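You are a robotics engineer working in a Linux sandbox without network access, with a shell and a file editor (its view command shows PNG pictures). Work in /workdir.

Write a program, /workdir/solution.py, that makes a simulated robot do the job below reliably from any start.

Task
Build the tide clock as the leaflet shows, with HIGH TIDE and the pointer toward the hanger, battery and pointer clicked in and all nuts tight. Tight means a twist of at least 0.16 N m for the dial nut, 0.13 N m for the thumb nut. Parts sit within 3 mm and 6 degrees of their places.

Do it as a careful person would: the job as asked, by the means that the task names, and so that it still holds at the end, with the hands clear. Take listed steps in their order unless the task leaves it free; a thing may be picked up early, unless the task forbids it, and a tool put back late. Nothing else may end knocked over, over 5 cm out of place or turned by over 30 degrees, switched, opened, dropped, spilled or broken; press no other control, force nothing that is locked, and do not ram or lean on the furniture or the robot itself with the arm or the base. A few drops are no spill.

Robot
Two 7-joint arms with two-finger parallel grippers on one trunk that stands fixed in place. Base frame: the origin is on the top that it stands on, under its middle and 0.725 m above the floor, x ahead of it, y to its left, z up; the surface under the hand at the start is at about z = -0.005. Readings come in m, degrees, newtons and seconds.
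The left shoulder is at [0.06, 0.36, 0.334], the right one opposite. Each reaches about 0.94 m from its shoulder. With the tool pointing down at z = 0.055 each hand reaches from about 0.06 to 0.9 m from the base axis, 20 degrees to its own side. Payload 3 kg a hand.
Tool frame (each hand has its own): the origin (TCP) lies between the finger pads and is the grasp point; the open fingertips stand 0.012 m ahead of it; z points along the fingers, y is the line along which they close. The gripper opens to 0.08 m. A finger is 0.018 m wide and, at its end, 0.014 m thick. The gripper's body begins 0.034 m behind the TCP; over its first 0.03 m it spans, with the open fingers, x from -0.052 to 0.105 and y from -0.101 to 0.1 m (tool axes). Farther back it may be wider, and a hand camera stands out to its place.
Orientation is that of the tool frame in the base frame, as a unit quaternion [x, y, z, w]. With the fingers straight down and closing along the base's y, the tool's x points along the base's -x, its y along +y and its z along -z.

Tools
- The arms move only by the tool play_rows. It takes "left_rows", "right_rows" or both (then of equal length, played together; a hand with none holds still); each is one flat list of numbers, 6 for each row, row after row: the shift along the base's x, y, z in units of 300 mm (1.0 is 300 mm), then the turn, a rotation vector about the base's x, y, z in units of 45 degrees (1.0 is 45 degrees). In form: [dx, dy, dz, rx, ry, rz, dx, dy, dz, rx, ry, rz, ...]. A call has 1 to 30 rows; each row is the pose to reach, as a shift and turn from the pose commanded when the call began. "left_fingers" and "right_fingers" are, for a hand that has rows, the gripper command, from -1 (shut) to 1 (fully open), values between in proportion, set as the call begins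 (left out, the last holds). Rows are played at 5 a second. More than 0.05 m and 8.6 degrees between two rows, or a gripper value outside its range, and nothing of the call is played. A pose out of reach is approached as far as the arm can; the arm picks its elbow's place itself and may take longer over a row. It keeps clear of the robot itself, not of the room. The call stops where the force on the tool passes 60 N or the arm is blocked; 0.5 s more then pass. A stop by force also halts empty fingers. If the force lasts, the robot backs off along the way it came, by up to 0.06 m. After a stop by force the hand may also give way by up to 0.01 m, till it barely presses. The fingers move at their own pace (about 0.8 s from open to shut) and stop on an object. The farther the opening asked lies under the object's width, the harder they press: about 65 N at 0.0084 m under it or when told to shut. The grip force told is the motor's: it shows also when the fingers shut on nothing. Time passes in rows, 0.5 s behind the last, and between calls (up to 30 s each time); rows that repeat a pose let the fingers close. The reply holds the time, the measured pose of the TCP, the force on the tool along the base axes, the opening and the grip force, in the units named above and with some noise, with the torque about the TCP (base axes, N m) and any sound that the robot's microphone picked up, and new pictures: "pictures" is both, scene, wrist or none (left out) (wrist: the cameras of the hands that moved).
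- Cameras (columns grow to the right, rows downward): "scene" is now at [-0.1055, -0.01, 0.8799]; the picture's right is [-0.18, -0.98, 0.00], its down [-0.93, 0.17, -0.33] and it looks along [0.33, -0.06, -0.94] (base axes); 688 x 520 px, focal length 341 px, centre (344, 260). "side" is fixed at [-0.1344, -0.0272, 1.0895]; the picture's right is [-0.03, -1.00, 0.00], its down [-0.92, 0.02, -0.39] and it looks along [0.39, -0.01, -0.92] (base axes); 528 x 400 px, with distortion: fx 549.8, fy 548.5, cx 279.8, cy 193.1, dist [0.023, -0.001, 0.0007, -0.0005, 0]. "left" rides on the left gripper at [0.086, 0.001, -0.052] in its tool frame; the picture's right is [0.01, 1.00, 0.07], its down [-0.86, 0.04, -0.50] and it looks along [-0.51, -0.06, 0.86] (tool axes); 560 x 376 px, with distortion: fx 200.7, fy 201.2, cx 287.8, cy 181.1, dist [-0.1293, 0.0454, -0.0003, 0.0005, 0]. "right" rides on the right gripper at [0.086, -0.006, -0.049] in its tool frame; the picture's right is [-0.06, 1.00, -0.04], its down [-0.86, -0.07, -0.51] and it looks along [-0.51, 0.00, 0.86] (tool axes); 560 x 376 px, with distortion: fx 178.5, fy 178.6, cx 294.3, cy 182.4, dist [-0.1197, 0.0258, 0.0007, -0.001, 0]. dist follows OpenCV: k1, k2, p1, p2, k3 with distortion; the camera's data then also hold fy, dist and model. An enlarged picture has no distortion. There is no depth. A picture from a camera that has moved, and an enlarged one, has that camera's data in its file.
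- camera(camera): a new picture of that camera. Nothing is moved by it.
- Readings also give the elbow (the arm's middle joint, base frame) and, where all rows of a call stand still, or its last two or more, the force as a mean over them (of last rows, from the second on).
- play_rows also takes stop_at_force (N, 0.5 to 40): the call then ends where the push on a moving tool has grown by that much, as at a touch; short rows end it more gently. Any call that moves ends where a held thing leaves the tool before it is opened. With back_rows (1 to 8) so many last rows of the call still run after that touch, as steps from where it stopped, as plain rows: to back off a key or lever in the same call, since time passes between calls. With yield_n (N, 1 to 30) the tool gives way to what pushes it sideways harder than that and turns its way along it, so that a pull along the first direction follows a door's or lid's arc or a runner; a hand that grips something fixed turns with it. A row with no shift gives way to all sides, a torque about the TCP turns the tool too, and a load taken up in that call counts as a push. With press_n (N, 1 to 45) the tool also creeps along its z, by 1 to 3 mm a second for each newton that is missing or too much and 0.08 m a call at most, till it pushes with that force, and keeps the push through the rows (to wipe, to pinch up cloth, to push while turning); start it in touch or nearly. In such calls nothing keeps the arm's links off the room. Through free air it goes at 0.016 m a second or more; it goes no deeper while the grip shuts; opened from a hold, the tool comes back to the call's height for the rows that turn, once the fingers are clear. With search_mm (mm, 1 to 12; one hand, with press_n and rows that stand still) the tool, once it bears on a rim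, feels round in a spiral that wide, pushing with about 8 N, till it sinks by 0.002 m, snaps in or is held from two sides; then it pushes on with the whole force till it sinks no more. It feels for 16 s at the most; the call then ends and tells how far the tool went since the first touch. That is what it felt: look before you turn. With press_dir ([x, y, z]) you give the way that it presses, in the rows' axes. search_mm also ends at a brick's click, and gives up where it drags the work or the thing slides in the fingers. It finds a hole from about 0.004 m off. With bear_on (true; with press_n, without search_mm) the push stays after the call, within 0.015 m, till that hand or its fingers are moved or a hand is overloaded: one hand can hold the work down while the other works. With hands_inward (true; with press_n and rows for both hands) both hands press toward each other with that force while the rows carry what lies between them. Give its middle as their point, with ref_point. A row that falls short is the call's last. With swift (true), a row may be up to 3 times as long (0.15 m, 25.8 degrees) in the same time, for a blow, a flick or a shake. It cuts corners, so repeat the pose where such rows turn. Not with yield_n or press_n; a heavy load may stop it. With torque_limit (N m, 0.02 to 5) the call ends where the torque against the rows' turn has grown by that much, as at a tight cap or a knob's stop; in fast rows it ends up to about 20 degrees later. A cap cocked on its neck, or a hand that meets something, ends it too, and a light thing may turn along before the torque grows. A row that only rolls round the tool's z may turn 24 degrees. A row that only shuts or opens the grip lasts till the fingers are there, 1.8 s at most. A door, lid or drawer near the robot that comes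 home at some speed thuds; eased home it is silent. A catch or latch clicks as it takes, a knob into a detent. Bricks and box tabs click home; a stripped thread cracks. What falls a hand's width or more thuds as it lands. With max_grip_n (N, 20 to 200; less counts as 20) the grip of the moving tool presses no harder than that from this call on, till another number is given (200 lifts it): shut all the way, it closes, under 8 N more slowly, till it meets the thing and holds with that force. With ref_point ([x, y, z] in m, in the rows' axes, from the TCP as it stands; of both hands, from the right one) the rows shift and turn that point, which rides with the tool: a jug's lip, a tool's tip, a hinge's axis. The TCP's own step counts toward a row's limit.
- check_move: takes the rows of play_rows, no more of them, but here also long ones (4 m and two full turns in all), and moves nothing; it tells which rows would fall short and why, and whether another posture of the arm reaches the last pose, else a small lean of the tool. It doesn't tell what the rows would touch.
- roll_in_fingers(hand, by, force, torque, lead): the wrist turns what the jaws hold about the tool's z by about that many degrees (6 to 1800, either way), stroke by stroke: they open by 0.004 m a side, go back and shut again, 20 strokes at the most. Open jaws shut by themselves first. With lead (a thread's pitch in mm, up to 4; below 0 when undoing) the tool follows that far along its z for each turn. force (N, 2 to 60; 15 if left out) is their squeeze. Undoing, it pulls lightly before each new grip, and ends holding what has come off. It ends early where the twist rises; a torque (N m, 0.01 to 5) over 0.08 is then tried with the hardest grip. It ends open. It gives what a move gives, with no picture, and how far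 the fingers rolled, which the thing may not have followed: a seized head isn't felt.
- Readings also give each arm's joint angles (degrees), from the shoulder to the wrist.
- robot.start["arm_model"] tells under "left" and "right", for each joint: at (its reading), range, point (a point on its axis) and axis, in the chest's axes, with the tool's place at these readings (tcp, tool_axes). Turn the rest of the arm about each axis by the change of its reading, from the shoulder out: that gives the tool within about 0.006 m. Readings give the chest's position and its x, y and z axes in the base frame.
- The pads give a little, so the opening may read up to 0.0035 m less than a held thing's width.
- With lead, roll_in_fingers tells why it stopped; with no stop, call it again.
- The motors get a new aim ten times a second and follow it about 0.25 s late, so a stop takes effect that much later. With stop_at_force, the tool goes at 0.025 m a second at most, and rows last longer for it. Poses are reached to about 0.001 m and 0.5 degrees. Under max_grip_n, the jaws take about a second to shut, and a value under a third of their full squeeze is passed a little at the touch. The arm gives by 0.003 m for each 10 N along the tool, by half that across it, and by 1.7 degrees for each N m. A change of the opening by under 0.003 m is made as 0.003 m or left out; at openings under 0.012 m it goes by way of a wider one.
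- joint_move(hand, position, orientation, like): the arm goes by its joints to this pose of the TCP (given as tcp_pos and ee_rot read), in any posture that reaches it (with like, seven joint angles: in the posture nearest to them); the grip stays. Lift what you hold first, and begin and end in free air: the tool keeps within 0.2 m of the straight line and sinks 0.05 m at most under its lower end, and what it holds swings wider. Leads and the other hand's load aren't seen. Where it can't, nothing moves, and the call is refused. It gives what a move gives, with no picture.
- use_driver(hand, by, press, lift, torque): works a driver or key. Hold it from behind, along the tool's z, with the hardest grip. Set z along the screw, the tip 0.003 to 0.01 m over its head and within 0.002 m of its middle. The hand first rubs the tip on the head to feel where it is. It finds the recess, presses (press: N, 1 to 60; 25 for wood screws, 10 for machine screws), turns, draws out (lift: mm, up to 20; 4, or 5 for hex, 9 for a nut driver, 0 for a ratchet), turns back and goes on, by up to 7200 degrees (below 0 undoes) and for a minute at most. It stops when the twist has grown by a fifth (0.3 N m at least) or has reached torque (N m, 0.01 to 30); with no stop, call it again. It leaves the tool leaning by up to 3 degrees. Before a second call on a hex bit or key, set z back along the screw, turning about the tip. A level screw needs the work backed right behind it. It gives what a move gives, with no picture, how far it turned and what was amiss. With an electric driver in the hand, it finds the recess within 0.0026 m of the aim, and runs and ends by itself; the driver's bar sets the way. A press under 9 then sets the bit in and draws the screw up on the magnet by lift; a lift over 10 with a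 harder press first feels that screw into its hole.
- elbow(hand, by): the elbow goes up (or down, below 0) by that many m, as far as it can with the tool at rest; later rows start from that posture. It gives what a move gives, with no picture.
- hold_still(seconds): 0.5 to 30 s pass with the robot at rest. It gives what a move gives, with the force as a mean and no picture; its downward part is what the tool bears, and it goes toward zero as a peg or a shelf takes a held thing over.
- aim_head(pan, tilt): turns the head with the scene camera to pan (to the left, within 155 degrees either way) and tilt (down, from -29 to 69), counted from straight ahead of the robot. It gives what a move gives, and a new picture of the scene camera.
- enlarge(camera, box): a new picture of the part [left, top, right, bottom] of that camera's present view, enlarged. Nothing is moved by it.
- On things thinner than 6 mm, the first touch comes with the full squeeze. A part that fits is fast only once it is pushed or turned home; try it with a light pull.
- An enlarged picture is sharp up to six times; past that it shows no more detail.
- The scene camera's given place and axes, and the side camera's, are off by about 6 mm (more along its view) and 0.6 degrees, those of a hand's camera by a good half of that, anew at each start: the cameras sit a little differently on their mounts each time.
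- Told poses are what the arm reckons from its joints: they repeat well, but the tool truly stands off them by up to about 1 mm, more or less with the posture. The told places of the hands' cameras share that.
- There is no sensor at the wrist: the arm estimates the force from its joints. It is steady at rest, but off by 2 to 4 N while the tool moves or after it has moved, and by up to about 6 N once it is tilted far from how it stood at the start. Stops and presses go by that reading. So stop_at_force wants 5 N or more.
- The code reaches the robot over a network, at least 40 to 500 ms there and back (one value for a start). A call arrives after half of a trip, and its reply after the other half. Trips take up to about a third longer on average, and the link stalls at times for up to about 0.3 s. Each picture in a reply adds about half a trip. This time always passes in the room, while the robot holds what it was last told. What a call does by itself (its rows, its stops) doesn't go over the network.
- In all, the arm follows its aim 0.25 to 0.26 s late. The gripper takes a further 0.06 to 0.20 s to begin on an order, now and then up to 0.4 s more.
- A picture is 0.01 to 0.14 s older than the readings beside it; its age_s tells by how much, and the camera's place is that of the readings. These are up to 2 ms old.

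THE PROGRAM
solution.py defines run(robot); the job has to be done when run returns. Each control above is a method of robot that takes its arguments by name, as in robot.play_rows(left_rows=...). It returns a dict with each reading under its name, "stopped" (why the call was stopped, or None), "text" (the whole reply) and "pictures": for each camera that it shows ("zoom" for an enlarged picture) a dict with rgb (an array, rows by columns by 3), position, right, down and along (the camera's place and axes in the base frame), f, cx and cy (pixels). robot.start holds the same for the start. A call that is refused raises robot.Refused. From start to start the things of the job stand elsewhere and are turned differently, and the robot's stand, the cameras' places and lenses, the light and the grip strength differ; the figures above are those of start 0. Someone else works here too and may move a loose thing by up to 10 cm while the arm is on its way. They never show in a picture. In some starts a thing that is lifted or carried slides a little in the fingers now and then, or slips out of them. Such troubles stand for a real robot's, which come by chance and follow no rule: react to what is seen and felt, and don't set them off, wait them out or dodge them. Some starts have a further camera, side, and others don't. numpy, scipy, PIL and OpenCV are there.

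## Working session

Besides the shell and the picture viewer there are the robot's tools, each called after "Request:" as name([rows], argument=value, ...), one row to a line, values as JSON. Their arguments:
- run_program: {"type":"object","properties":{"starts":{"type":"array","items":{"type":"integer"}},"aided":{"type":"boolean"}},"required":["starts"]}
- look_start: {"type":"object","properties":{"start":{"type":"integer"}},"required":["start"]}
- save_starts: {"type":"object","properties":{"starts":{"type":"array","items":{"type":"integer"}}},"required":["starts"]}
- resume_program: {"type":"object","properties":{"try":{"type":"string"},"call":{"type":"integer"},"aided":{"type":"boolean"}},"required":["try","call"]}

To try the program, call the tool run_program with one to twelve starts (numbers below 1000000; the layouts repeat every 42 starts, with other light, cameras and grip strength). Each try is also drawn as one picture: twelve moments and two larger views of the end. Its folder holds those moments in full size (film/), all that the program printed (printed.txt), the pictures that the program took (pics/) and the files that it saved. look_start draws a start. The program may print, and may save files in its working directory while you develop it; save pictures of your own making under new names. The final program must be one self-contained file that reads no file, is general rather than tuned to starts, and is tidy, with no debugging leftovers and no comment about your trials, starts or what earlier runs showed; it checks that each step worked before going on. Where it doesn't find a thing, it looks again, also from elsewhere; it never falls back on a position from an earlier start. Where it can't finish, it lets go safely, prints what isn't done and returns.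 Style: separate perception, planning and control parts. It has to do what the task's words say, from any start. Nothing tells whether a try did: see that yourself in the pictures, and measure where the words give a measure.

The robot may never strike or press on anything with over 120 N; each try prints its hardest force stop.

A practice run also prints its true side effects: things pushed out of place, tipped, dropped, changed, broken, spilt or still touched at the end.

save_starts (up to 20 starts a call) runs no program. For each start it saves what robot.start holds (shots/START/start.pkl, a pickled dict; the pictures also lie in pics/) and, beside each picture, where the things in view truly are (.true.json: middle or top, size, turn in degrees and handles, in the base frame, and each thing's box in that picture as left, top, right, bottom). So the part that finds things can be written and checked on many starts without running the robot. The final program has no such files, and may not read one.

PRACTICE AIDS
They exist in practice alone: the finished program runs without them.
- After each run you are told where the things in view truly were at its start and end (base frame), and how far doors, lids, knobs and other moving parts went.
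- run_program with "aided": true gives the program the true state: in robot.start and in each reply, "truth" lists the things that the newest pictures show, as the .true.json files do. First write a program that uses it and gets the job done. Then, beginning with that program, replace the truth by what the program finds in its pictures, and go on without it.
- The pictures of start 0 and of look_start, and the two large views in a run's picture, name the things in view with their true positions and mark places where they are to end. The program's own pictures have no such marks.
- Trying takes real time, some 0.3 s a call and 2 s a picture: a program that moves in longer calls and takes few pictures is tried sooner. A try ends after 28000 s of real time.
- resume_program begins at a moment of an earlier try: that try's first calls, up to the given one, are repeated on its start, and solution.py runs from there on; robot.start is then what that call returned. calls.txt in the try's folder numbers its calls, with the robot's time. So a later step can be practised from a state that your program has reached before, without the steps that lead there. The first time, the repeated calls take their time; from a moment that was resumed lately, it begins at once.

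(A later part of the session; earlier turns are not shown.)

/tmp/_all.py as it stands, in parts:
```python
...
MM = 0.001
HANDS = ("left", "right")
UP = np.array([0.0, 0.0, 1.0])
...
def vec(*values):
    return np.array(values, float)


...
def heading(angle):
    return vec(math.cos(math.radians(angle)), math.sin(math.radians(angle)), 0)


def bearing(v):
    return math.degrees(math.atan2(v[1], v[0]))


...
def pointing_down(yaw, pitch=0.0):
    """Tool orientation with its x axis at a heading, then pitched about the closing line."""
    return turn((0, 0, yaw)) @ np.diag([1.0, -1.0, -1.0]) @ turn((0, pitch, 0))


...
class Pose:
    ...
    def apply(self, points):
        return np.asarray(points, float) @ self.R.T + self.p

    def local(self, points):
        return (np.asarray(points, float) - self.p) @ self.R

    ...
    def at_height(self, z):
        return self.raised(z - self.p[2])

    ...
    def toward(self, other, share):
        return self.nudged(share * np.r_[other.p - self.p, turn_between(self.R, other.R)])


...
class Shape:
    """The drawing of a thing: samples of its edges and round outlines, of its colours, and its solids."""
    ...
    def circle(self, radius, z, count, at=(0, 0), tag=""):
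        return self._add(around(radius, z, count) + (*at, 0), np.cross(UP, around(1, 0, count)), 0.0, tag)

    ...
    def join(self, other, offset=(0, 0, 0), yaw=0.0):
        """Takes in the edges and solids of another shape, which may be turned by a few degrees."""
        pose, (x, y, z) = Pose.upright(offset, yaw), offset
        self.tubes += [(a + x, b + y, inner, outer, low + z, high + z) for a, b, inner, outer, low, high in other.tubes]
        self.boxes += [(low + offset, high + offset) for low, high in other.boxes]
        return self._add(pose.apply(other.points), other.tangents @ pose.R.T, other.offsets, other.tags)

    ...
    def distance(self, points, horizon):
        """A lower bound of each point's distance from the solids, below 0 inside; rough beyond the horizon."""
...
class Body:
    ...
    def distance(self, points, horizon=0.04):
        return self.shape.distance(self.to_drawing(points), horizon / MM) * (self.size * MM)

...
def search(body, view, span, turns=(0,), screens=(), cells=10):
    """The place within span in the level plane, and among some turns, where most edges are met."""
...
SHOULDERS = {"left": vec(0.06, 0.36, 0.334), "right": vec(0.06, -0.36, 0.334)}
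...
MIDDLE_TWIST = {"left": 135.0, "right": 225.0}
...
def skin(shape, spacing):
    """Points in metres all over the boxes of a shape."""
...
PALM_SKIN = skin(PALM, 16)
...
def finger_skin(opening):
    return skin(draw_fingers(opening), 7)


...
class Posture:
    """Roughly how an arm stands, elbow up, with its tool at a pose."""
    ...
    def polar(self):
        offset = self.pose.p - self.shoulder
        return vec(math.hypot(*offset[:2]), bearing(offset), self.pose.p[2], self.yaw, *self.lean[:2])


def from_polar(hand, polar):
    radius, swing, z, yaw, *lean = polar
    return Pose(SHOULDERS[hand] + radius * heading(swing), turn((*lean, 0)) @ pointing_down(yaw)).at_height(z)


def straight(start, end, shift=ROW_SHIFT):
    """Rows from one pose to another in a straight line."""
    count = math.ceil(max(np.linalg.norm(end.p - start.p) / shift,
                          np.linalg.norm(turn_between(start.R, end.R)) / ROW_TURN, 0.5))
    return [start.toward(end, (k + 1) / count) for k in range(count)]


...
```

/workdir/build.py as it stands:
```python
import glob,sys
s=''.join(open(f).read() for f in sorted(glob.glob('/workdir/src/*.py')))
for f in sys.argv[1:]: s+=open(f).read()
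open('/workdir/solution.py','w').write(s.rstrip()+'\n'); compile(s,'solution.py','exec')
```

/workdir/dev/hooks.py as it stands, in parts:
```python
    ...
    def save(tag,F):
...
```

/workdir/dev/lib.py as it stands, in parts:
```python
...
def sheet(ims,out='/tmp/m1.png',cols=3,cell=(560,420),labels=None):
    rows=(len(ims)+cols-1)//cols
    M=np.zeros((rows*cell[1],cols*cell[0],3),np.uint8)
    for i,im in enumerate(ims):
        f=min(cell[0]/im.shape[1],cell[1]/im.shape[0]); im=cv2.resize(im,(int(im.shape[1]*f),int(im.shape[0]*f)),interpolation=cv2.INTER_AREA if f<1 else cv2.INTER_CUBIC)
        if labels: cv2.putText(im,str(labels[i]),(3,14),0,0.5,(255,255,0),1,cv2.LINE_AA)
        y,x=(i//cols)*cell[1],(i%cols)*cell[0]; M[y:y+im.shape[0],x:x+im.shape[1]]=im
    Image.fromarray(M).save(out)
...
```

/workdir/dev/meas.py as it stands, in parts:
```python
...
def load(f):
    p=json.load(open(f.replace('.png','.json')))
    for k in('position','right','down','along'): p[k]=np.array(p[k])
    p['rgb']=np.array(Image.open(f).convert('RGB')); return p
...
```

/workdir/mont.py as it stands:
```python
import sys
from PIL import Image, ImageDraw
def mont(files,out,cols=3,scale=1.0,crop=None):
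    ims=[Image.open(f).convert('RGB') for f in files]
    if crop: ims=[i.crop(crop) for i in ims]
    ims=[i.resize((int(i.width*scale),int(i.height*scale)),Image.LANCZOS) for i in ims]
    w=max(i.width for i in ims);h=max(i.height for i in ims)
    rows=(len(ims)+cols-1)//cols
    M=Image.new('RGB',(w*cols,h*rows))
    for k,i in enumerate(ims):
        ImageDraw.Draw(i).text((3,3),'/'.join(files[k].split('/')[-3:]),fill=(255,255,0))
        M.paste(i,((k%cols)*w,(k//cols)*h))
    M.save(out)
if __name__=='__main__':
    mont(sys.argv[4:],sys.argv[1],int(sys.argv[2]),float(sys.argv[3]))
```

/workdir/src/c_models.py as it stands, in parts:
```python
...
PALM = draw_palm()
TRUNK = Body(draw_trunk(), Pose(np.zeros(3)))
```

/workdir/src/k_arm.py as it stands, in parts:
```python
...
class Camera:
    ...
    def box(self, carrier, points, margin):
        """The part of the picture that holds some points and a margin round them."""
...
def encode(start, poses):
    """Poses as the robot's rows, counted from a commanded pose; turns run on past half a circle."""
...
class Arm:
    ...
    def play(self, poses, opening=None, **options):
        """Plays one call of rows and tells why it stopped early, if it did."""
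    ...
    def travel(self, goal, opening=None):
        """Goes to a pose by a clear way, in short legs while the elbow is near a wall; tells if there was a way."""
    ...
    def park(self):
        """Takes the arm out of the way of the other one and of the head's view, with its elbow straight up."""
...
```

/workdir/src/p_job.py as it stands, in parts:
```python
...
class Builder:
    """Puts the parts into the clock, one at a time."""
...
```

```bash
cd /workdir && ./lg 025_start2 17 40 | tail -n +11; ./lg 025_start11 17 34 all | grep -v seen\ [^c]; W=260 ./lg 025_start3 36 104 all | awk 'NR<14 || NR>50'; ./lg 025_start12 18
```

```text
 17    9 >> fit_part movement real37
 17    9 >> choose movement movement real37
 17    9 >> calibrate  real37
 17    9 >> study  case   real37
 20   29   find_again True case [395.4 -57.2 -18.7] yaw-133.9 sc0.73 ERR[6.2 -0.5 -10.7] y0.1
 35   52   calib right [0.0 0.0 0.0] [0. 0. 0.] size0.9805 level-5.0 ['0.43', '0.39', '0.40', '0.89', '0.38', '0.27', '0.28', '0.22'] ERR[2.1 -0.0 3.3] y0.6
 35   52 PRINT Setback: the pictures of the case do not agree
 35   52 >> free_hands real73
 38   56 PRINT Not done: movement, battery, dial, dial nut, pointer, ring, first thumb nut, second thumb nut
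 38   56 END real77
 17   10   . enlarge scene
 17   10   seen case [408.5 1.5 -5.0] yaw91.5 sc0.67 ERR[8.9 7.1 5.0] y0.5
 17   10 >> fit_part movement real39
 17   10 >> choose movement movement real39
 17   10 >> calibrate  real39
 17   10 >> study  case   real39
 18   10   . check right ok
 19   32   . play_ r 13 [414.9 5.1 196.3] F [0.4 -0.7 -1.4] Tz -0.1 w0.0 
 20   32   . enlarge right
 20   32   find_again True case [399.8 -2.3 -12.5] yaw-169.2 sc0.50 ERR[0.2 3.3 -2.5] y99.8
 21   32   . check right ok
 22   38   . play_ r 13 [397.4 -0.3 124.2] F [-0.3 -0.5 0.6] Tz 0.14 w0.0 
 23   38   . enlarge right
 24   38   . check right ok
 25   42   . play_ r 12 [369.3 -27.6 212.5] F [0.6 -0.1 -0.7] Tz -0.15 w0.0 
 26   42   . enlarge right
 27   42   . check right ok
 28   44   . play_ r 5 [379.5 -39.0 123.5] F [0.5 -1.5 0.3] Tz 0.11 w0.0 
 29   44   . enlarge right
 30   44   . check right ok
 31   48   . play_ r 14 [411.6 -84.7 73.6] F [-0.5 -0.3 1.9] Tz 0.0 w0.0 stops so far: 1, the hardest at 149 N | stopped in row 14 (right hand): the force on the tool pas
 31   48   calib right [0.0 0.0 0.0] [0. 0. 0.] size1.0766 level-5.0 ['0.16', '0.14', '0.14', '0.17', '0.14', '0.18', '0.11', '0.53'] ERR[-0.3 -0.4 5.8] y97.7
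 31   48 PRINT Setback: the right hand did not get through: stopped in row 14 (right hand): the force on the tool passed its limit at 149 N (the readings are from after t
 31   48 >> free_hands real68
 32   48   . check right ok
 33   52   . play_ r 15 [399.2 -360.0 529.8] F [0.0 -0.4 -0.4] Tz -0.04 w0.0 stops so far: 1, the hardest at 149 N
 34   54   . joint r 0 [399.9 -359.9 530.2] F [-0.5 -0.1 -0.2] Tz -0.05 w0.0 stops so far: 1, the hardest at 149 N
 34   54 PRINT Not done: movement, battery, dial, dial nut, pointer, ring, first thumb nut, second thumb nut
 34   54 END real72
 36   58   . enlarge right
 36   58   calib right [0.9 1.3 -7.1] [ 0.69 -0.31  0.18] size1.0424 level-6.7 ['0.90', '0.88', '0.88', '0.90', '0.90', '0.88', '0.90', '0.91'] ERR[-0.4 1.5 0.3] y0.1
 37   58   . check right right hand would fall short: row 8, 12 (row 8: the arm would meet the other arm; short by 0.004 m and 0.0 degrees; another posture of the arm reaches the last pose)
 38   58   . check right right hand would fall short: row 10, 14 (row 10: the arm would meet the other arm; short by 0.004 m and 0.0 degrees; another posture of the arm reaches the last pose)
 39   58   . check right right hand would fall short: row 8, 9, 10, 14 (row 8: the arm would meet the other arm; short by 0.004 m and 0.0 degrees; another posture of the arm reaches the last pose)
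 40   58   . check right right hand would fall short: row 10, 14 (row 10: the arm would meet the other arm; short by 0.004 m and 0.0 degrees; another posture of the arm reaches the last pose)
 41   58   . check right right hand would fall short: row 8, 9, 10, 14 (row 8: the arm would meet the other arm; short by 0.012 m and 2.0 degrees; another posture of the arm reaches the last pose)
 42   58   . check right ok
 42   58 >> study  movement   real84
 43   58   . check right ok
 44   62   . play_ r 11 [179.9 201.3 106.2] F [0.8 0.0 -1.0] Tz 0.04 w17.0 
 45   62   . enlarge right
 45   62   find_again True movement [103.0 185.6 -6.7] yaw-111.6 sc0.68 ERR[-0.8 1.1 0.3] y0.4
 83   62   . check right right hand would fall short: row 2, 3, 4, 5, 6, 7, 8, 9, 10, 11, 12, 13, 14, 15, 16, 17, 18, 19, 20, 21, 22, 23 (row 2: the arm would meet the robot's body; short by 0.002 m and 23.0 degrees; another posture of the arm reaches the last
 84   62   . check right right hand would fall short: row 1, 2, 3, 4, 5, 6, 7, 8, 9, 10, 11, 12, 13, 14, 15, 16, 17, 18, 19, 20, 21, 22 (row 1: the arm would meet the robot's body; short by 0.03 m and 0.0 degrees; another posture of the arm reaches the last po
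 85   62   . check right right hand would fall short: row 2, 3, 4, 5, 6, 7, 8, 9, 10, 11, 12, 13, 14, 15, 16, 17, 18, 19, 20, 21, 22, 23 (row 2: the arm would meet the robot's body; short by 0.003 m and 22.0 degrees; another posture of the arm reaches the last
 86   62   . check right right hand would fall short: row 17, 19, 20, 21, 22, 23, 24, 25, 26, 27, 28, 29 (row 17: the arm would meet the robot's body; short by 0.008 m and 0.0 degrees; another posture of the arm reaches the last pose)
 87   62   . check right right hand would fall short: row 11, 12, 13, 14, 15, 16, 17, 18, 19, 20, 21, 22, 23, 24, 25, 26, 27, 28, 29, 30 (row 11: the arm would meet the other arm; short by 0.005 m and 15.0 degrees; another posture of the arm reaches the last p
 88   62   . check right right hand would fall short: row 2, 3, 4, 5, 6, 7, 8, 9, 10, 11, 12, 13, 14, 15, 16, 17, 18, 19, 20, 21, 22 (row 2: the arm would meet the robot's body; short by 0.007 m and 10.0 degrees; another posture of the arm reaches the last pos
 89   62   . check right right hand would fall short: row 2, 3, 4, 5, 6, 7, 8, 9, 10, 11, 12, 13, 14, 15, 16, 17, 18, 19, 20, 21, 22 (row 2: the arm would meet the robot's body; short by 0.001 m and 8.0 degrees; another posture of the arm reaches the last pose
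 90   62   . check right right hand would fall short: row 1, 2, 3, 4, 5, 6, 7, 8, 9, 10, 11, 12, 13, 14, 15, 16, 17, 18, 19, 20, 21, 22, 23, 24, 25, 26, 27, 28, 29 (row 1: the arm would meet the robot's body; short by 0.03 m and 0.0 degrees; another posture of
 91   62   . check right right hand would fall short: row 2, 3, 4, 5, 6, 7, 8, 9, 10, 11, 12, 13, 14, 15, 16, 17, 18, 19, 20, 21, 22 (row 2: the arm would meet the robot's body; short by 0.002 m and 7.0 degrees; another posture of the arm reaches the last pose
 92   62   . check right ok
 92   62   move right clock [ 0  0 28] 60 pitch 0.0 cost0.64
 92   62 >> take  movement  real142
 93   62   . check right right hand would fall short: row 2, 3, 4, 5, 6, 7, 8, 9, 10, 11, 12, 13, 14, 15, 16, 17, 18 (row 2: the arm would meet the robot's body; short by 0.007 m and 10.0 degrees; another posture of the arm reaches the last pose)
 94   62   . check right right hand would fall short: row 2, 3, 4, 5, 6, 7, 8, 9, 10, 11, 12, 13, 14, 15, 16, 17, 18, 19, 20 (row 2: the arm would meet the robot's body; short by 0.001 m and 8.0 degrees; another posture of the arm reaches the last pose)
 95   62   . check right right hand would fall short: row 2, 3, 4, 5, 6, 7, 8, 9, 10, 11, 12, 13, 14, 15, 16, 17, 18, 19, 20 (row 2: the arm would meet the robot's body; short by 0.002 m and 7.0 degrees; another posture of the arm reaches the last pose)
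 96   62   . check right right hand would fall short: row 28 (row 28: the arm would meet the other arm; short by 0.004 m and 0.0 degrees; another posture of the arm reaches the last pose)
 97   62   . check right right hand would fall short: row 15, 16, 17, 18, 19, 20, 21, 22 (row 15: the arm would meet the other arm; short by 0.002 m and 4.0 degrees; another posture of the arm reaches the last pose)
 98   62   . check right right hand would fall short: row 21, 22, 23, 24 (row 21: the arm would meet the other arm; short by 0.021 m and 0.0 degrees; another posture of the arm reaches the last pose)
 98   62 PRINT Setback: there is no way to the movement
 98   62 >> free_hands real145
 99   73   . play_ r 1 [179.9 201.2 106.1] F [0.5 0.6 -0.7] Tz 0.05 w17.0 
100   74   . play_ r 1 [179.8 201.3 106.1] F [0.5 0.6 -0.7] Tz 0.05 w12.0 
101   75   . play_ r 1 [179.7 201.1 108.2] F [0.3 0.5 -0.5] Tz 0.0 w12.0 
102   75   . check right ok
103   80   . play_ r 21 [399.8 -360.7 530.0] F [0.9 1.4 0.1] Tz 0.0 w12.0 
104   82   . joint r 0 [400.1 -359.9 530.2] F [-1.0 0.6 0.4] Tz 0.04 w12.0 
104   82 PRINT Not done: movement, battery, dial, dial nut, pointer, ring, first thumb nut, second thumb nut
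104   82 END real153
 20   36   find_again True case [388.4 78.9 -11.9] yaw-122.6 sc0.85 ERR[4.7 -0.4 -5.9] y0.4
 35   61   calib left [0.5 -1.8 -7.3] [-0.26  0.31  0.02] size0.9897 level-5.8 ['0.90', '0.84', '0.84', '0.90', '0.90', '0.90', '0.89', '0.66'] ERR[0.6 0.3 0.2] y0.3
 36   61 >> study  movement   real78
 39   68   find_again True movement [203.9 -86.6 -5.8] yaw54.2 sc0.74 ERR[0.1 0.1 0.2] y0.2
 40   68   move left clock [ 0  0 28] 285 pitch 0.0 cost0.17
 40   68 >> take  movement  real84
 43   72   triangulate movement [203.9 -86.9 -5.2] yaw54.3 d [0.0 -0.3 0.6] sc0.72 n332 ERR[0.1 -0.3 0.8] y0.3
 43   72   triangulate movement [204.0 -87.0 -5.2] yaw54.3 d [0.0 -0.0 0.0] sc0.82 n191 ERR[0.2 -0.3 0.8] y0.3
 47   79 >> bring_over  movement real93
 51   86   track_clock case [383.8 79.6 -5.6] yaw-122.7 d [-0.3 0.0 0.2] sc0.77 n208 ERR[0.3 0.3 0.4] y0.3
 52   86   line_up movement [384.0 79.5 77.0] yaw-123.0 tilt0.3 d [-0.3 -0.1 0.2] sc0.77 n134 ERR[-0.3 -0.3 1.0] y-0.0
 52   86   line_up movement [383.8 79.5 77.0] yaw-123.1 tilt0.6 d [0.2 -0.2 0.3] sc0.77 n134 ERR[-0.5 -0.4 1.0] y-0.1
 52   86 >> lower_into  movement real104
 55   92   landed at 6.40 off [0.3 -0.4 0.4]
 59   96   track_clock case [384.1 79.6 -5.5] yaw-122.6 d [-0.5 -0.0 0.1] sc0.78 n422 ERR[0.6 0.3 0.5] y0.4
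 60   96   inspect movement [384.7 79.4 0.5] yaw-122.5 d [0.0 -0.2 0.0] sc0.72 n193 ERR[0.3 0.6 0.5] y0.5
 60   96 >> fit_part battery real117
 60   96 >> choose battery battery real117
 63  103 >> calibrate  real121
 63  103 >> study  case   real121
 66  107   find_again True case [388.0 82.5 -5.8] yaw-122.8 sc0.90 ERR[4.4 3.1 0.2] y0.2
 83  138   calib right [-3.9 -0.5 -2.2] [ 0.39  0.04 -0.15] size0.9922 level-6.3 ['0.79', '0.72', '0.72', '0.81', '0.79', '0.74', '0.75', '0.58'] ERR[0.8 -0.4 -0.0] y0.3
 84  138 >> study  battery   real157
 87  143   find_again True battery [202.0 198.1 -6.3] yaw-103.1 sc0.77 ERR[1.0 0.1 -0.4] y-0.1 truetilt135
 88  143   move right clock [-18.8   0.    4. ] 0 pitch 0.0 cost0.92
 88  143 >> take  battery  real161
 91  146   triangulate battery [202.0 198.1 -6.0] yaw-103.1 d [0.1 0.0 0.4] sc0.64 n222 ERR[1.0 0.1 -0.0] y-0.1 truetilt135
 91  146   triangulate battery [202.1 198.1 -4.8] yaw-102.9 d [0.3 1.0 -4.4] sc0.64 n222 ERR[1.1 0.1 1.1] y0.1 truetilt135
 91  146   triangulate battery [202.1 198.2 -6.0] yaw-103.1 d [0.1 0.1 0.0] sc0.72 n110 ERR[1.1 0.2 -0.0] y-0.1 truetilt135
 95  153 >> bring_over  battery real170
 98  156   track_clock case [384.6 78.9 -5.6] yaw-122.8 d [0.3 -0.1 0.4] sc0.82 n388 ERR[1.1 -0.4 0.4] y0.2
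 99  156   line_up battery [367.7 89.8 77.5] yaw-122.9 tilt0.9 d [0.5 -0.1 -0.3] sc0.85 n88 ERR[1.7 0.8 0.4] y0.1 truetilt135
 99  156   line_up battery [367.6 89.9 77.4] yaw-122.9 tilt1.3 d [-0.2 0.0 -0.4] sc0.85 n89 ERR[1.6 0.9 0.4] y0.1 truetilt135
 99  156   line_up movement [385.2 78.9 0.3] yaw-122.6 d [0.1 0.1 0.0] sc0.66 n169 ERR[0.9 0.0 0.3] y0.4
 99  156 >> lower_into  battery real174
102  162   landed at 22.77 off [0.3 0.2 5.3]
105  166 >> press_in  battery real185
110  174 >> push_home   real192
113  178   = push_home True
115  179   track_clock case [384.0 78.6 -6.1] yaw-122.6 d [0.2 -0.3 -0.5] sc0.72 n480 ERR[0.5 -0.7 -0.1] y0.4
116  179   inspect battery [367.3 91.0 11.1] yaw-122.8 d [0.3 0.2 0.0] sc0.70 n96 ERR[0.3 1.0 -0.9] y0.2 truetilt146
116  179 >> fit_part dial real200
116  179 >> choose dial dial real200
117  179 >> study  dial   real201
120  186   find_again True dial [447.7 -334.1 -6.3] yaw-164.4 sc0.90 ERR[-0.3 -0.1 -0.3] y-0.4
121  186   move right clock [ -0.  -61.5   5. ] 360 pitch 0.0 cost0.13
121  186 >> take  dial  real207
124  190   triangulate dial [447.8 -334.2 -5.6] yaw-164.3 d [0.1 -0.1 0.7] sc0.75 n352 ERR[-0.2 -0.2 0.4] y-0.3
124  190   triangulate dial [448.2 -334.0 -5.6] yaw-164.3 d [0.4 0.2 0.0] sc0.80 n183 ERR[0.2 -0.0 0.4] y-0.3
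128  197 >> bring_over  dial real215
131  201   track_clock case [384.1 78.5 -5.8] yaw-122.4 d [0.1 -0.1 0.3] sc0.40 n379 ERR[0.5 -0.9 0.2] y0.6
131  201 >> study  case  real221
134  204   find_again True case [384.2 78.2 -6.3] yaw-122.6 sc0.88 ERR[0.7 -1.1 -0.3] y0.4
137  208   track_clock case [384.4 78.7 -5.6] yaw-122.3 d [-0.5 -0.3 0.7] sc0.38 n376 ERR[0.9 -0.7 0.4] y0.7
137  208 >> study  case  real231
140  211   find_again True case [384.3 78.4 -6.3] yaw-122.6 sc0.87 ERR[0.8 -0.9 -0.3] y0.4
143  215   track_clock case [384.3 78.9 -5.7] yaw-122.5 d [0.0 -0.3 0.7] sc0.38 n369 ERR[0.8 -0.5 0.3] y0.5
143  215 >> study  case  real241
146  217   find_again True case [384.3 78.4 -6.3] yaw-122.6 sc0.88 ERR[0.8 -0.9 -0.3] y0.4
146  217 PRINT Setback: the clock is not under the hand
146  217 >> free_hands real246
147  220 >> set_down   real248
157  238 PRINT Not done: dial, dial nut, pointer, ring, first thumb nut, second thumb nut
157  238 END real266
```

```bash
cd /workdir && python mont.py /tmp/m1.png 3 0.72 runs/025_start11/ov_020_find_again.jpg runs/025_start11/ov_02[36]_calibrate.jpg runs/025_start2/ov_02[03]_calibrate.jpg runs/025_start12/ov_131_track_clock.jpg && echo ok
```

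```text
ok
```

View /tmp/m1.png

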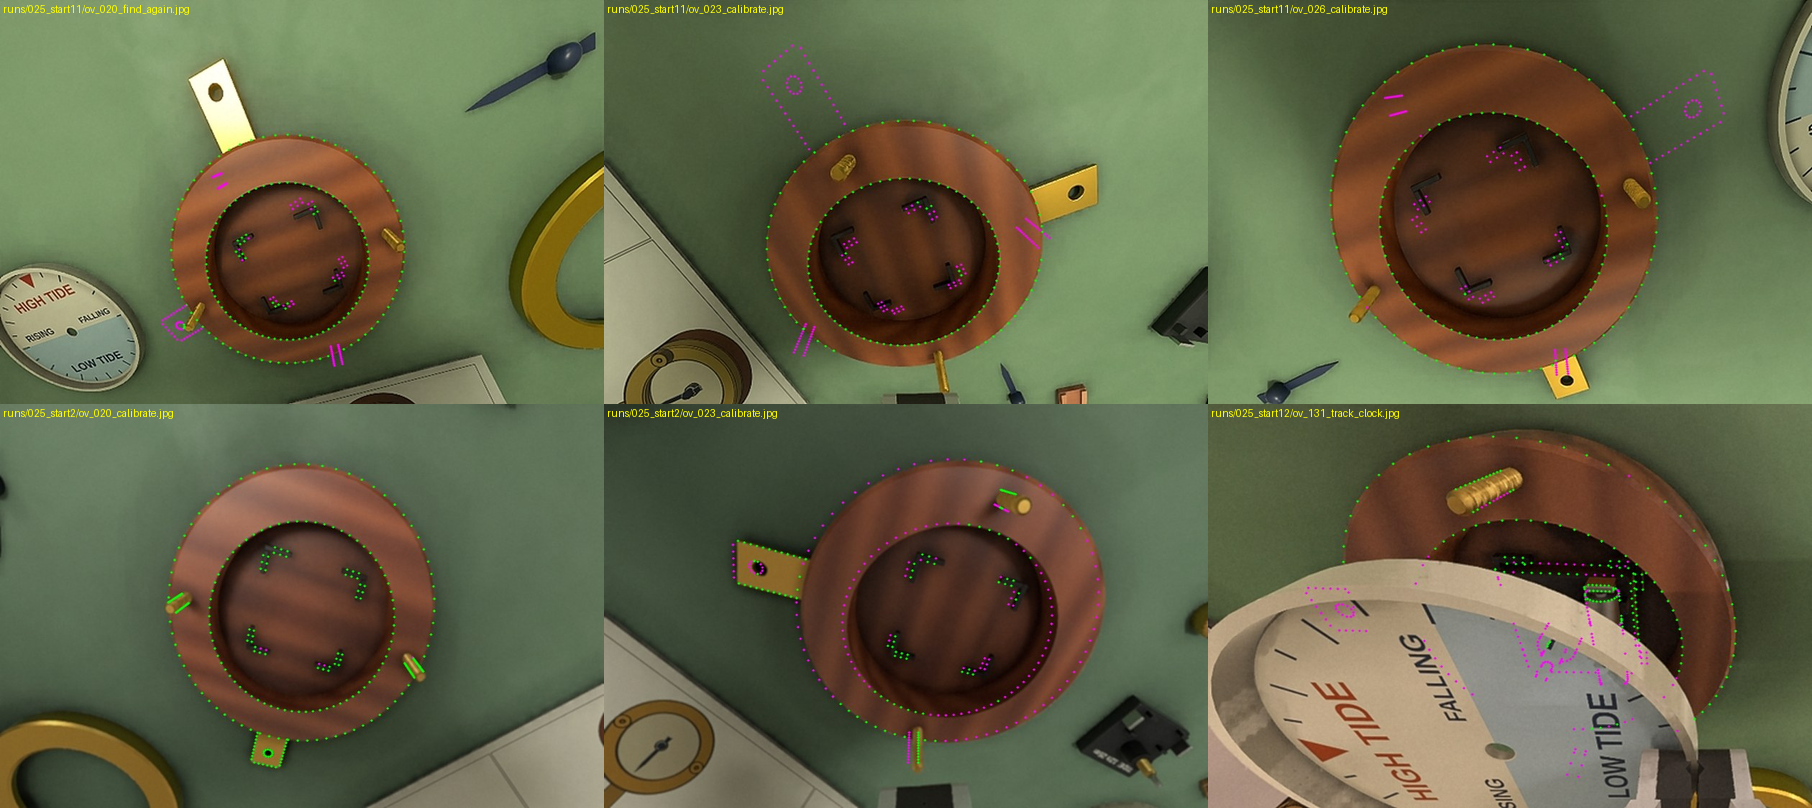

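```bash
cd /workdir && cat > dev/x_probe.py <<'E'
def run(robot):
    import re,pickle,os,time
    B=Builder(robot)
    for a in B.arms.values(): a.play(straight(a.aim, a.aim.at_height(max(a.aim.p[2], 0.36))))
    for a in B.arms.values(): a.park()
    robot.aim_head(pan=0,tilt=69)
    rng=np.random.default_rng(int(abs(robot.start['left_tcp_pos'][0])*1e4)); D=[]
    for hand in HANDS:
        arm=B.arms[hand]; s=1 if hand=='left' else -1
        home=Pose(vec(0.33,0,0.3),pointing_down(bearing(vec(0.33,0,0)-SHOULDERS[hand])+MIDDLE_TWIST[hand]))
        if not arm.travel(home): print('no way'); continue
        n=0
        while n<220:
            what=rng.choice(['post','post','other','own'])
            c,ang={'post':(vec(0,0,0),rng.uniform(-75,75)),'other':(vec(.06,-s*.36,0),s*rng.uniform(0,85)),'own':(vec(.06,s*.36,0),-s*rng.uniform(-50,85))}[what]
            z=rng.choice([.01,.01,.04,.07,.1,.14,.2,.28]); pitch=rng.choice([0,0,0,20,35,48,-25])
            far=c+heading(ang)*(.27 if what=='post' else .3)+UP*z
            yaw=bearing(far-SHOULDERS[hand])+MIDDLE_TWIST[hand]+rng.uniform(-150,150)
            line=[Pose(far-heading(ang)*k*.009,pointing_down(yaw,pitch)) for k in range(26)]
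            if not Posture(hand,line[0]).possible: continue
            a,b=Posture(hand,home).polar(),Posture(hand,line[0]).polar()
            rows=[from_polar(hand,a+(b-a)*k/5) for k in range(1,5)]+line
            try: t=robot.check_move(**{hand+'_rows':encode(arm.aim,rows)})['text']
            except robot.Refused as e: continue
            n+=1; D.append((hand,what,ang,z,pitch,yaw,[(r.p,r.R) for r in rows],[l for l in t.split('\n') if 'row' in l]))
        arm.park()
    pickle.dump((D,robot.start['arm_model']),open('probe.pkl','wb'))
E
python build.py dev/x_probe.py
```

```text
(no output)
```

Request:
run_program(starts=[2,3,11], aided=true)

```text
start 2: the program ran to its end; ended at 51 s after 461 calls; force stops 0; side effects: none; picture: runs/026_start2/film.png
truly, at the start (base frame, m): wooden clock case middle [0.404, -0.071, 0.024], turned -134.0 degrees; clock movement middle [0.309, 0.097, 0.016], turned -59.0 degrees; tide dial middle [0.352, 0.239, -0.002], turned -94.0 degrees; porthole ring middle [0.431, -0.289, 0.001], turned 33.0 degrees; clock battery middle [0.165, 0.15, -0.001], turned -54.0 degrees; dial nut middle [0.309, -0.362, -0.004], turned -18.0 degrees; clock pointer middle [0.255, -0.187, -0.002], turned -139.0 degrees; thumb nut middle [0.249, 0.019, -0.002], turned -95.0 degrees; thumb nut middle [0.208, -0.102, -0.002], turned -155.0 degrees; leaflet middle [0.643, 0.037, 0.13], turned -82.0 degrees
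truly, at the end (base frame, m): wooden clock case middle [0.404, -0.071, 0.024], turned -134.0 degrees; clock movement middle [0.309, 0.097, 0.016], turned -59.0 degrees; tide dial middle [0.352, 0.239, -0.002], turned -94.0 degrees; porthole ring middle [0.431, -0.289, 0.001], turned 33.0 degrees; clock battery middle [0.165, 0.15, -0.001], turned -54.0 degrees; dial nut middle [0.309, -0.362, -0.004], turned -18.0 degrees; clock pointer middle [0.255, -0.187, -0.002], turned -139.0 degrees; thumb nut middle [0.249, 0.019, -0.002], turned -95.0 degrees; thumb nut middle [0.208, -0.102, -0.002], turned -155.0 degrees

start 3: the program ran to its end; ended at 96 s after 459 calls; force stops 0; side effects: none; picture: runs/026_start3/film.png
truly, at the start (base frame, m): wooden clock case middle [0.39, 0.033, 0.027], turned -7.0 degrees; clock movement middle [0.1, 0.186, 0.018], turned -112.0 degrees; tide dial middle [0.387, 0.295, -0.001], turned -178.0 degrees; porthole ring middle [0.39, -0.204, 0.003], turned 170.0 degrees; clock battery middle [0.268, 0.244, 0.0], turned -90.0 degrees; dial nut middle [0.163, -0.256, -0.002], turned 17.0 degrees; clock pointer middle [0.325, -0.375, 0.0], turned -162.0 degrees; thumb nut middle [0.218, -0.032, 0.0], turned 66.0 degrees; thumb nut middle [0.235, 0.119, 0.0], turned -59.0 degrees; leaflet middle [0.638, 0.003, 0.12], turned -91.0 degrees
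truly, at the end (base frame, m): wooden clock case middle [0.39, 0.033, 0.027], turned -7.0 degrees; clock movement middle [0.1, 0.186, 0.018], turned -112.0 degrees; tide dial middle [0.387, 0.295, -0.001], turned -178.0 degrees; porthole ring middle [0.39, -0.204, 0.003], turned 170.0 degrees; clock battery middle [0.268, 0.244, 0.0], turned -90.0 degrees; dial nut middle [0.163, -0.256, -0.002], turned 17.0 degrees; clock pointer middle [0.325, -0.375, 0.0], turned -162.0 degrees; thumb nut middle [0.218, -0.032, 0.0], turned 66.0 degrees; thumb nut middle [0.235, 0.119, 0.0], turned -59.0 degrees

start 11: the program ran to its end; ended at 94 s after 459 calls; force stops 0; side effects: none; picture: runs/026_start11/film.png
truly, at the start (base frame, m): wooden clock case middle [0.377, -0.006, 0.026], turned 91.0 degrees; clock movement middle [0.181, 0.13, 0.016], turned 58.0 degrees; tide dial middle [0.391, -0.227, -0.003], turned 88.0 degrees; porthole ring middle [0.492, 0.249, 0.001], turned 8.0 degrees; clock battery middle [0.256, -0.221, -0.002], turned -36.0 degrees; dial nut middle [0.36, -0.505, -0.005], turned 30.0 degrees; clock pointer middle [0.347, 0.177, -0.003], turned -174.0 degrees; thumb nut middle [0.265, -0.391, -0.003], turned 23.0 degrees; thumb nut middle [0.531, -0.356, -0.003], turned -68.0 degrees; leaflet middle [0.65, -0.086, 0.128], turned -91.0 degrees
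truly, at the end (base frame, m): wooden clock case middle [0.377, -0.006, 0.026], turned 91.0 degrees; clock movement middle [0.181, 0.13, 0.016], turned 58.0 degrees; tide dial middle [0.391, -0.227, -0.003], turned 88.0 degrees; porthole ring middle [0.492, 0.249, 0.001], turned 8.0 degrees; clock battery middle [0.256, -0.221, -0.002], turned -36.0 degrees; dial nut middle [0.36, -0.505, -0.005], turned 30.0 degrees; clock pointer middle [0.347, 0.177, -0.003], turned -174.0 degrees; thumb nut middle [0.265, -0.391, -0.003], turned 23.0 degrees; thumb nut middle [0.531, -0.356, -0.003], turned -68.0 degrees
```

```bash
cd /workdir/dev && cat > t11.py <<'E'
from lib import *
import re,collections
D=[d for f in glob.glob('../runs/026_*/probe.pkl') for d in pickle.load(open(f,'rb'))[0]]
R=[]
for hand,what,ang,z,pitch,yaw,rows,txt in D:
    t=' '.join(txt); rows=[Pose(*r) for r in rows]
    m=re.search(r'fall short: row ([\d, ]+) \(row (\d+): ([^;]*); short by ([\d.]+) m and ([\d.]+)',t)
    if not m: R.append(dict(hand=hand,what=what,why='ok',rows=rows,k=30,z=z,pitch=pitch,ang=ang)); continue
    R.append(dict(hand=hand,what=what,why=m[3],rows=rows,k=int(m[2])-1,short=float(m[4]),deg=float(m[5]),z=z,pitch=pitch,ang=ang))
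if __name__=='__main__':
  print(collections.Counter((str(r['what']),r['why'],r['k']>4) for r in R))
  for what,why in (('post','body'),('other','other arm'),('own','itself'),('own','own')):
    G=collections.defaultdict(list)
    for r in R:
        if r['what']==what and why in r['why'] and r['k']>4:
            p=r['rows'][r['k']].toward(r['rows'][r['k']-1],min(r['short']/.009,1))
            G[float(r['z'])].append(TRUNK.distance(p.apply(np.vstack([PALM_SKIN,finger_skin(80)])),1).min()*1e3)
    for z in sorted(G): print(what,z,len(G[z]),np.percentile(G[z],[0,10,25,50,75,90,100]).round())
  print(pickle.load(open('../runs/026_start2/probe.pkl','rb'))[1]['right'])
E
python t11.py
```

```text
Counter({('post', "the arm would meet the robot's body", True): 375, ('own', "the arm would meet the robot's body", True): 170, ('other', "the arm would meet the robot's body", True): 167, ('other', 'the arm would meet the other arm', True): 153, ('own', 'joint 4 at its end (1 is at the shoulder)', True): 103, ('post', 'ok', True): 91, ('post', 'the arm would meet the other arm', False): 78, ('post', "the arm would meet the robot's body", False): 64, ('own', 'joint 2, 4 at its end (1 is at the shoulder)', True): 38, ('own', 'joint 4, 6 at its end (1 is at the shoulder)', True): 17, ('own', 'joint 4, 7 at its end (1 is at the shoulder)', True): 14, ('other', "the arm would meet the robot's body", False): 10, ('own', "the arm would meet the robot's body", False): 8, ('other', 'the arm would meet the other arm', False): 6, ('post', 'the arm would meet the other arm', True): 6, ('other', 'joint 1, 2 at its end (1 is at the shoulder)', True): 5, ('own', 'joint 4, 5 at its end (1 is at the shoulder)', True): 2, ('post', 'joint 4, 7 at its end (1 is at the shoulder)', False): 2, ('post',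 'joint 2, 4 at its end (1 is at the shoulder)', False): 2, ('post', 'joint 6 at its end (1 is at the shoulder)', False): 2, ('own', 'joint 5 at its end (1 is at the shoulder)', False): 1, ('post', 'joint 5 at its end (1 is at the shoulder)', False): 1, ('other', 'joint 1, 2, 5 at its end (1 is at the shoulder)', True): 1, ('post', 'joint 7 at its end (1 is at the shoulder)', False): 1, ('other', 'joint 6 at its end (1 is at the shoulder)', False): 1, ('own', 'joint 4, 5 at its end (1 is at the shoulder)', False): 1, ('own', 'joint 2, 4, 7 at its end (1 is at the shoulder)', True): 1})
post 0.01 108 [-23. -15. -13. -10.  -4.   7.  43.]
post 0.04 71 [-21. -16. -15. -15. -12.  16.  33.]
post 0.07 49 [-23. -18. -16. -14. -10.  -4.  28.]
post 0.1 41 [-26. -21. -17. -11.  -3.  14.  23.]
post 0.14 49 [-28. -22. -19. -12.   8.  18.  42.]
post 0.2 34 [-27. -26. -26. -21. -15.  -3.  35.]
post 0.28 23 [-27. -27. -24. -22. -19. -15. 128.]
other 0.01 1 [26. 26. 26. 26. 26. 26. 26.]
other 0.04 1 [32. 32. 32. 32. 32. 32. 32.]
other 0.07 13 [12. 23. 25. 35. 44. 54. 64.]
other 0.1 15 [ 4. 18. 21. 34. 37. 40. 76.]
other 0.14 47 [-3.  1.  9. 20. 37. 49. 82.]
other 0.2 42 [-12.  -1.  12.  24.  46.  63.  74.]
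other 0.28 34 [ 2. 14. 24. 45. 61. 69. 77.]
{'at': [12.35, 2.65, 4.5, 124.57, -0.27, 52.81, 17.0], 'range': [[-164.0, 164.0], [-99.0, 99.0], [-164.0, 164.0], [6.0, 174.0], [-164.0, 164.0], [-33.0, 179.0], [-209.0, 119.0]], 'point': [[0.06, -0.36, 0.0], [0.06, -0.36, 0.0], [0.0743, -0.3569, 0.3157], [0.1531, -0.333, 0.3119], [0.4934, -0.2293, 0.1454], [0.4934, -0.2293, 0.1454], [0.5775, -0.2036, 0.0383]], 'axis': [[0.0, 0.0, 1.0], [-0.2139, 0.9769, 0.0], [0.0451, 0.0099, 0.9989], [-0.2899, 0.9571, 0.0036], [0.7616, 0.233, -0.6048], [-0.2926, 0.9562, -0.0002], [-0.0003, -0.0003, -1.0]], 'slides': [False, False, False, False, False, False, False], 'tcp': [0.5775, -0.2036, -0.0617], 'tool_axes': [[-1.0, -0.0002, 0.0003], [-0.0002, 1.0, -0.0003], [-0.0003, -0.0003, -1.0]]}
```

```bash
cd /workdir/dev && cat > t12.py <<'E'
from t11 import *
ims=[]
def canvas(t):
    im=np.full((440,440,3),255,np.uint8)
    for k in range(-4,5): cv2.line(im,(220+k*45,0),(220+k*45,440),(225,225,225)); cv2.line(im,(0,220+k*45),(440,220+k*45),(225,225,225))
    cv2.putText(im,t,(3,14),0,.5,(0,0,0)); return im
px=lambda p:(int(220+p[0]*900),int(220-p[1]*900))
COL={.01:(255,0,0),.04:(255,140,0),.07:(180,180,0),.1:(0,180,0),.14:(0,200,220),.2:(0,0,255),.28:(200,0,200)}
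def bnd(r): return r['rows'][r['k']].toward(r['rows'][r['k']-1],min(r['short']/.009,1))
for what,why,zs in (('post','body',(.01,.04)),('post','body',(.07,.1)),('post','body',(.14,.2,.28)),('other','other arm',tuple(COL)),('other','body',tuple(COL)),('own','body',tuple(COL))):
    im=canvas(f'{what} {why} {zs}: obstacle centre in tool frame')
    for lo,hi in PALM.boxes: cv2.rectangle(im,px(lo*MM),px(hi*MM),(120,120,120))
    for r in R:
        if r['what']==what and why in r['why'] and r['k']>4 and r['pitch']==0 and r['z'] in zs:
            s=1 if r['hand']=='left' else -1; p=bnd(r); c={'post':vec(0,0,0),'other':vec(.06,-s*.36,0),'own':vec(.06,s*.36,0)}[what]
            cv2.circle(im,px(p.local(c)),3,COL[r['z']],-1)
    ims.append(im)
for what in('other','own'):
    im=canvas(what+' body: TCP and closing line about base (mirrored to right base)')
    for r in R:
        if r['what']==what and 'body' in r['why'] and r['k']>4 and r['pitch']==0:
            s=(1 if r['hand']=='left' else -1)*(1 if what=='other' else -1); p=bnd(r); f=lambda q:px((q*(1,s,1)-vec(.06,-.36,0))*.8)
            cv2.circle(im,f(p.p),2,COL[r['z']],-1); cv2.line(im,f(p.apply((0,-.05,0))),f(p.apply((0,.05,0))),COL[r['z']])
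    ims.append(im)
sheet(ims,cols=4,cell=(440,440))
E
python t12.py
```

```text
(no output)
```

View /tmp/m1.png

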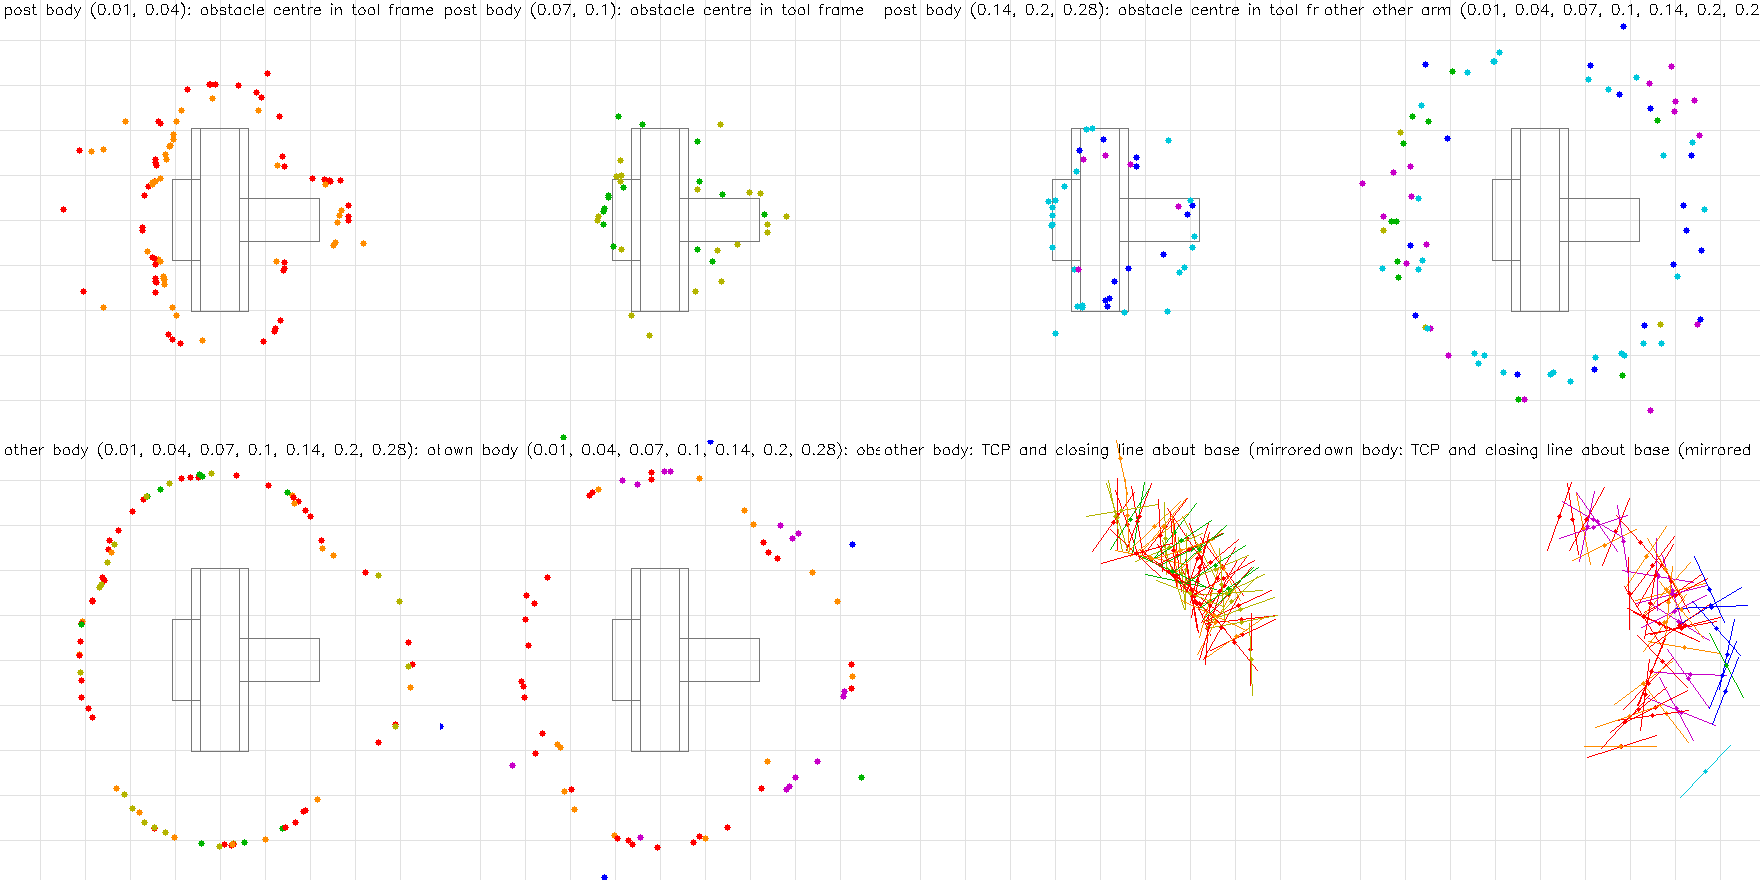

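```bash
cd /workdir/dev && cat > t13.py <<'E'
from t11 import *
def bnd(r): return r['rows'][r['k']].toward(r['rows'][r['k']-1],min(r['short']/.009,1))
H=np.vstack([skin(Shape().box((-15,-101,-95),(15,101,-38)).box((-28,-70,-100),(28,70,-60)).box((-50,-35,-110),(-22,35,-52)).box((75,-20,-85),(105,20,-48)),5),finger_skin(80)])
P=[];Q=[]
for r in R:
    if r['k']<=4: continue
    rows=r['rows'][max(4,r['k']-6):r['k']]+([bnd(r)] if r['k']<30 else [])
    pts=np.vstack([p.apply(H) for p in rows]); s=1 if r['hand']=='left' else -1
    P.append(pts*(1,s,1))
P=np.vstack(P); ims=[]
for z0,z1 in ((0,.02),(.04,.06),(.06,.08),(.08,.11),(.11,.14),(.14,.18),(.18,.24),(.24,.3),(.3,.4)):
    im=np.full((800,330,3),255,np.uint8); q=P[(P[:,2]>z0)&(P[:,2]<z1)]
    u=((q[:,0]+.1)*1000).astype(int); v=((.4-q[:,1])*1000).astype(int); ok=(u>=0)&(u<330)&(v>=0)&(v<800); im[v[ok],u[ok]]=(60,60,200)
    for y in(40,760): cv2.circle(im,(160,y),100,(255,0,0))
    cv2.circle(im,(100,400),50,(255,0,0)); cv2.drawMarker(im,(100,400),(0,160,0))
    cv2.putText(im,f'{z0}-{z1}',(3,200),0,.7,(0,0,0),2); ims.append(im)
    print(z0,[round(np.percentile(np.linalg.norm(q[:,:2]-c,axis=1),.005)*1e3) for c in((0,0),(.06,.36),(.06,-.36))])
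sheet(ims,cols=9,cell=(198,480))
E
python t13.py; cd ..; ls runs/021*/pics | head -30
```

```text
0 [36, 90, 108]
0.04 [36, 97, 103]
0.06 [30, 97, 100]
0.08 [20, 96, 100]
0.11 [10, 93, 101]
0.14 [6, 70, 81]
0.18 [3, 78, 69]
0.24 [2, 82, 59]
0.3 [1, 68, 73]
000_left.json
000_left.png
000_right.json
000_right.png
000_scene.json
000_scene.png
000_side.json
000_side.png
003_scene.json
003_scene.png
005_right.json
005_right.png
007_right.json
007_right.png
008_right.json
008_right.png
008_scene.json
008_scene.png
```

```bash
cd /workdir && python mont.py /tmp/m2.png 3 1.0 runs/021*/pics/00[578]_right.png && python - <<'E'
from PIL import Image
a=Image.open('/tmp/m1.png');b=Image.open('/tmp/m2.png');c=Image.new('RGB',(max(a.width,b.width),a.height+b.height));c.paste(a);c.paste(b,(0,a.height));c.save('/tmp/m3.png')
E
```

```text
(no output)
```

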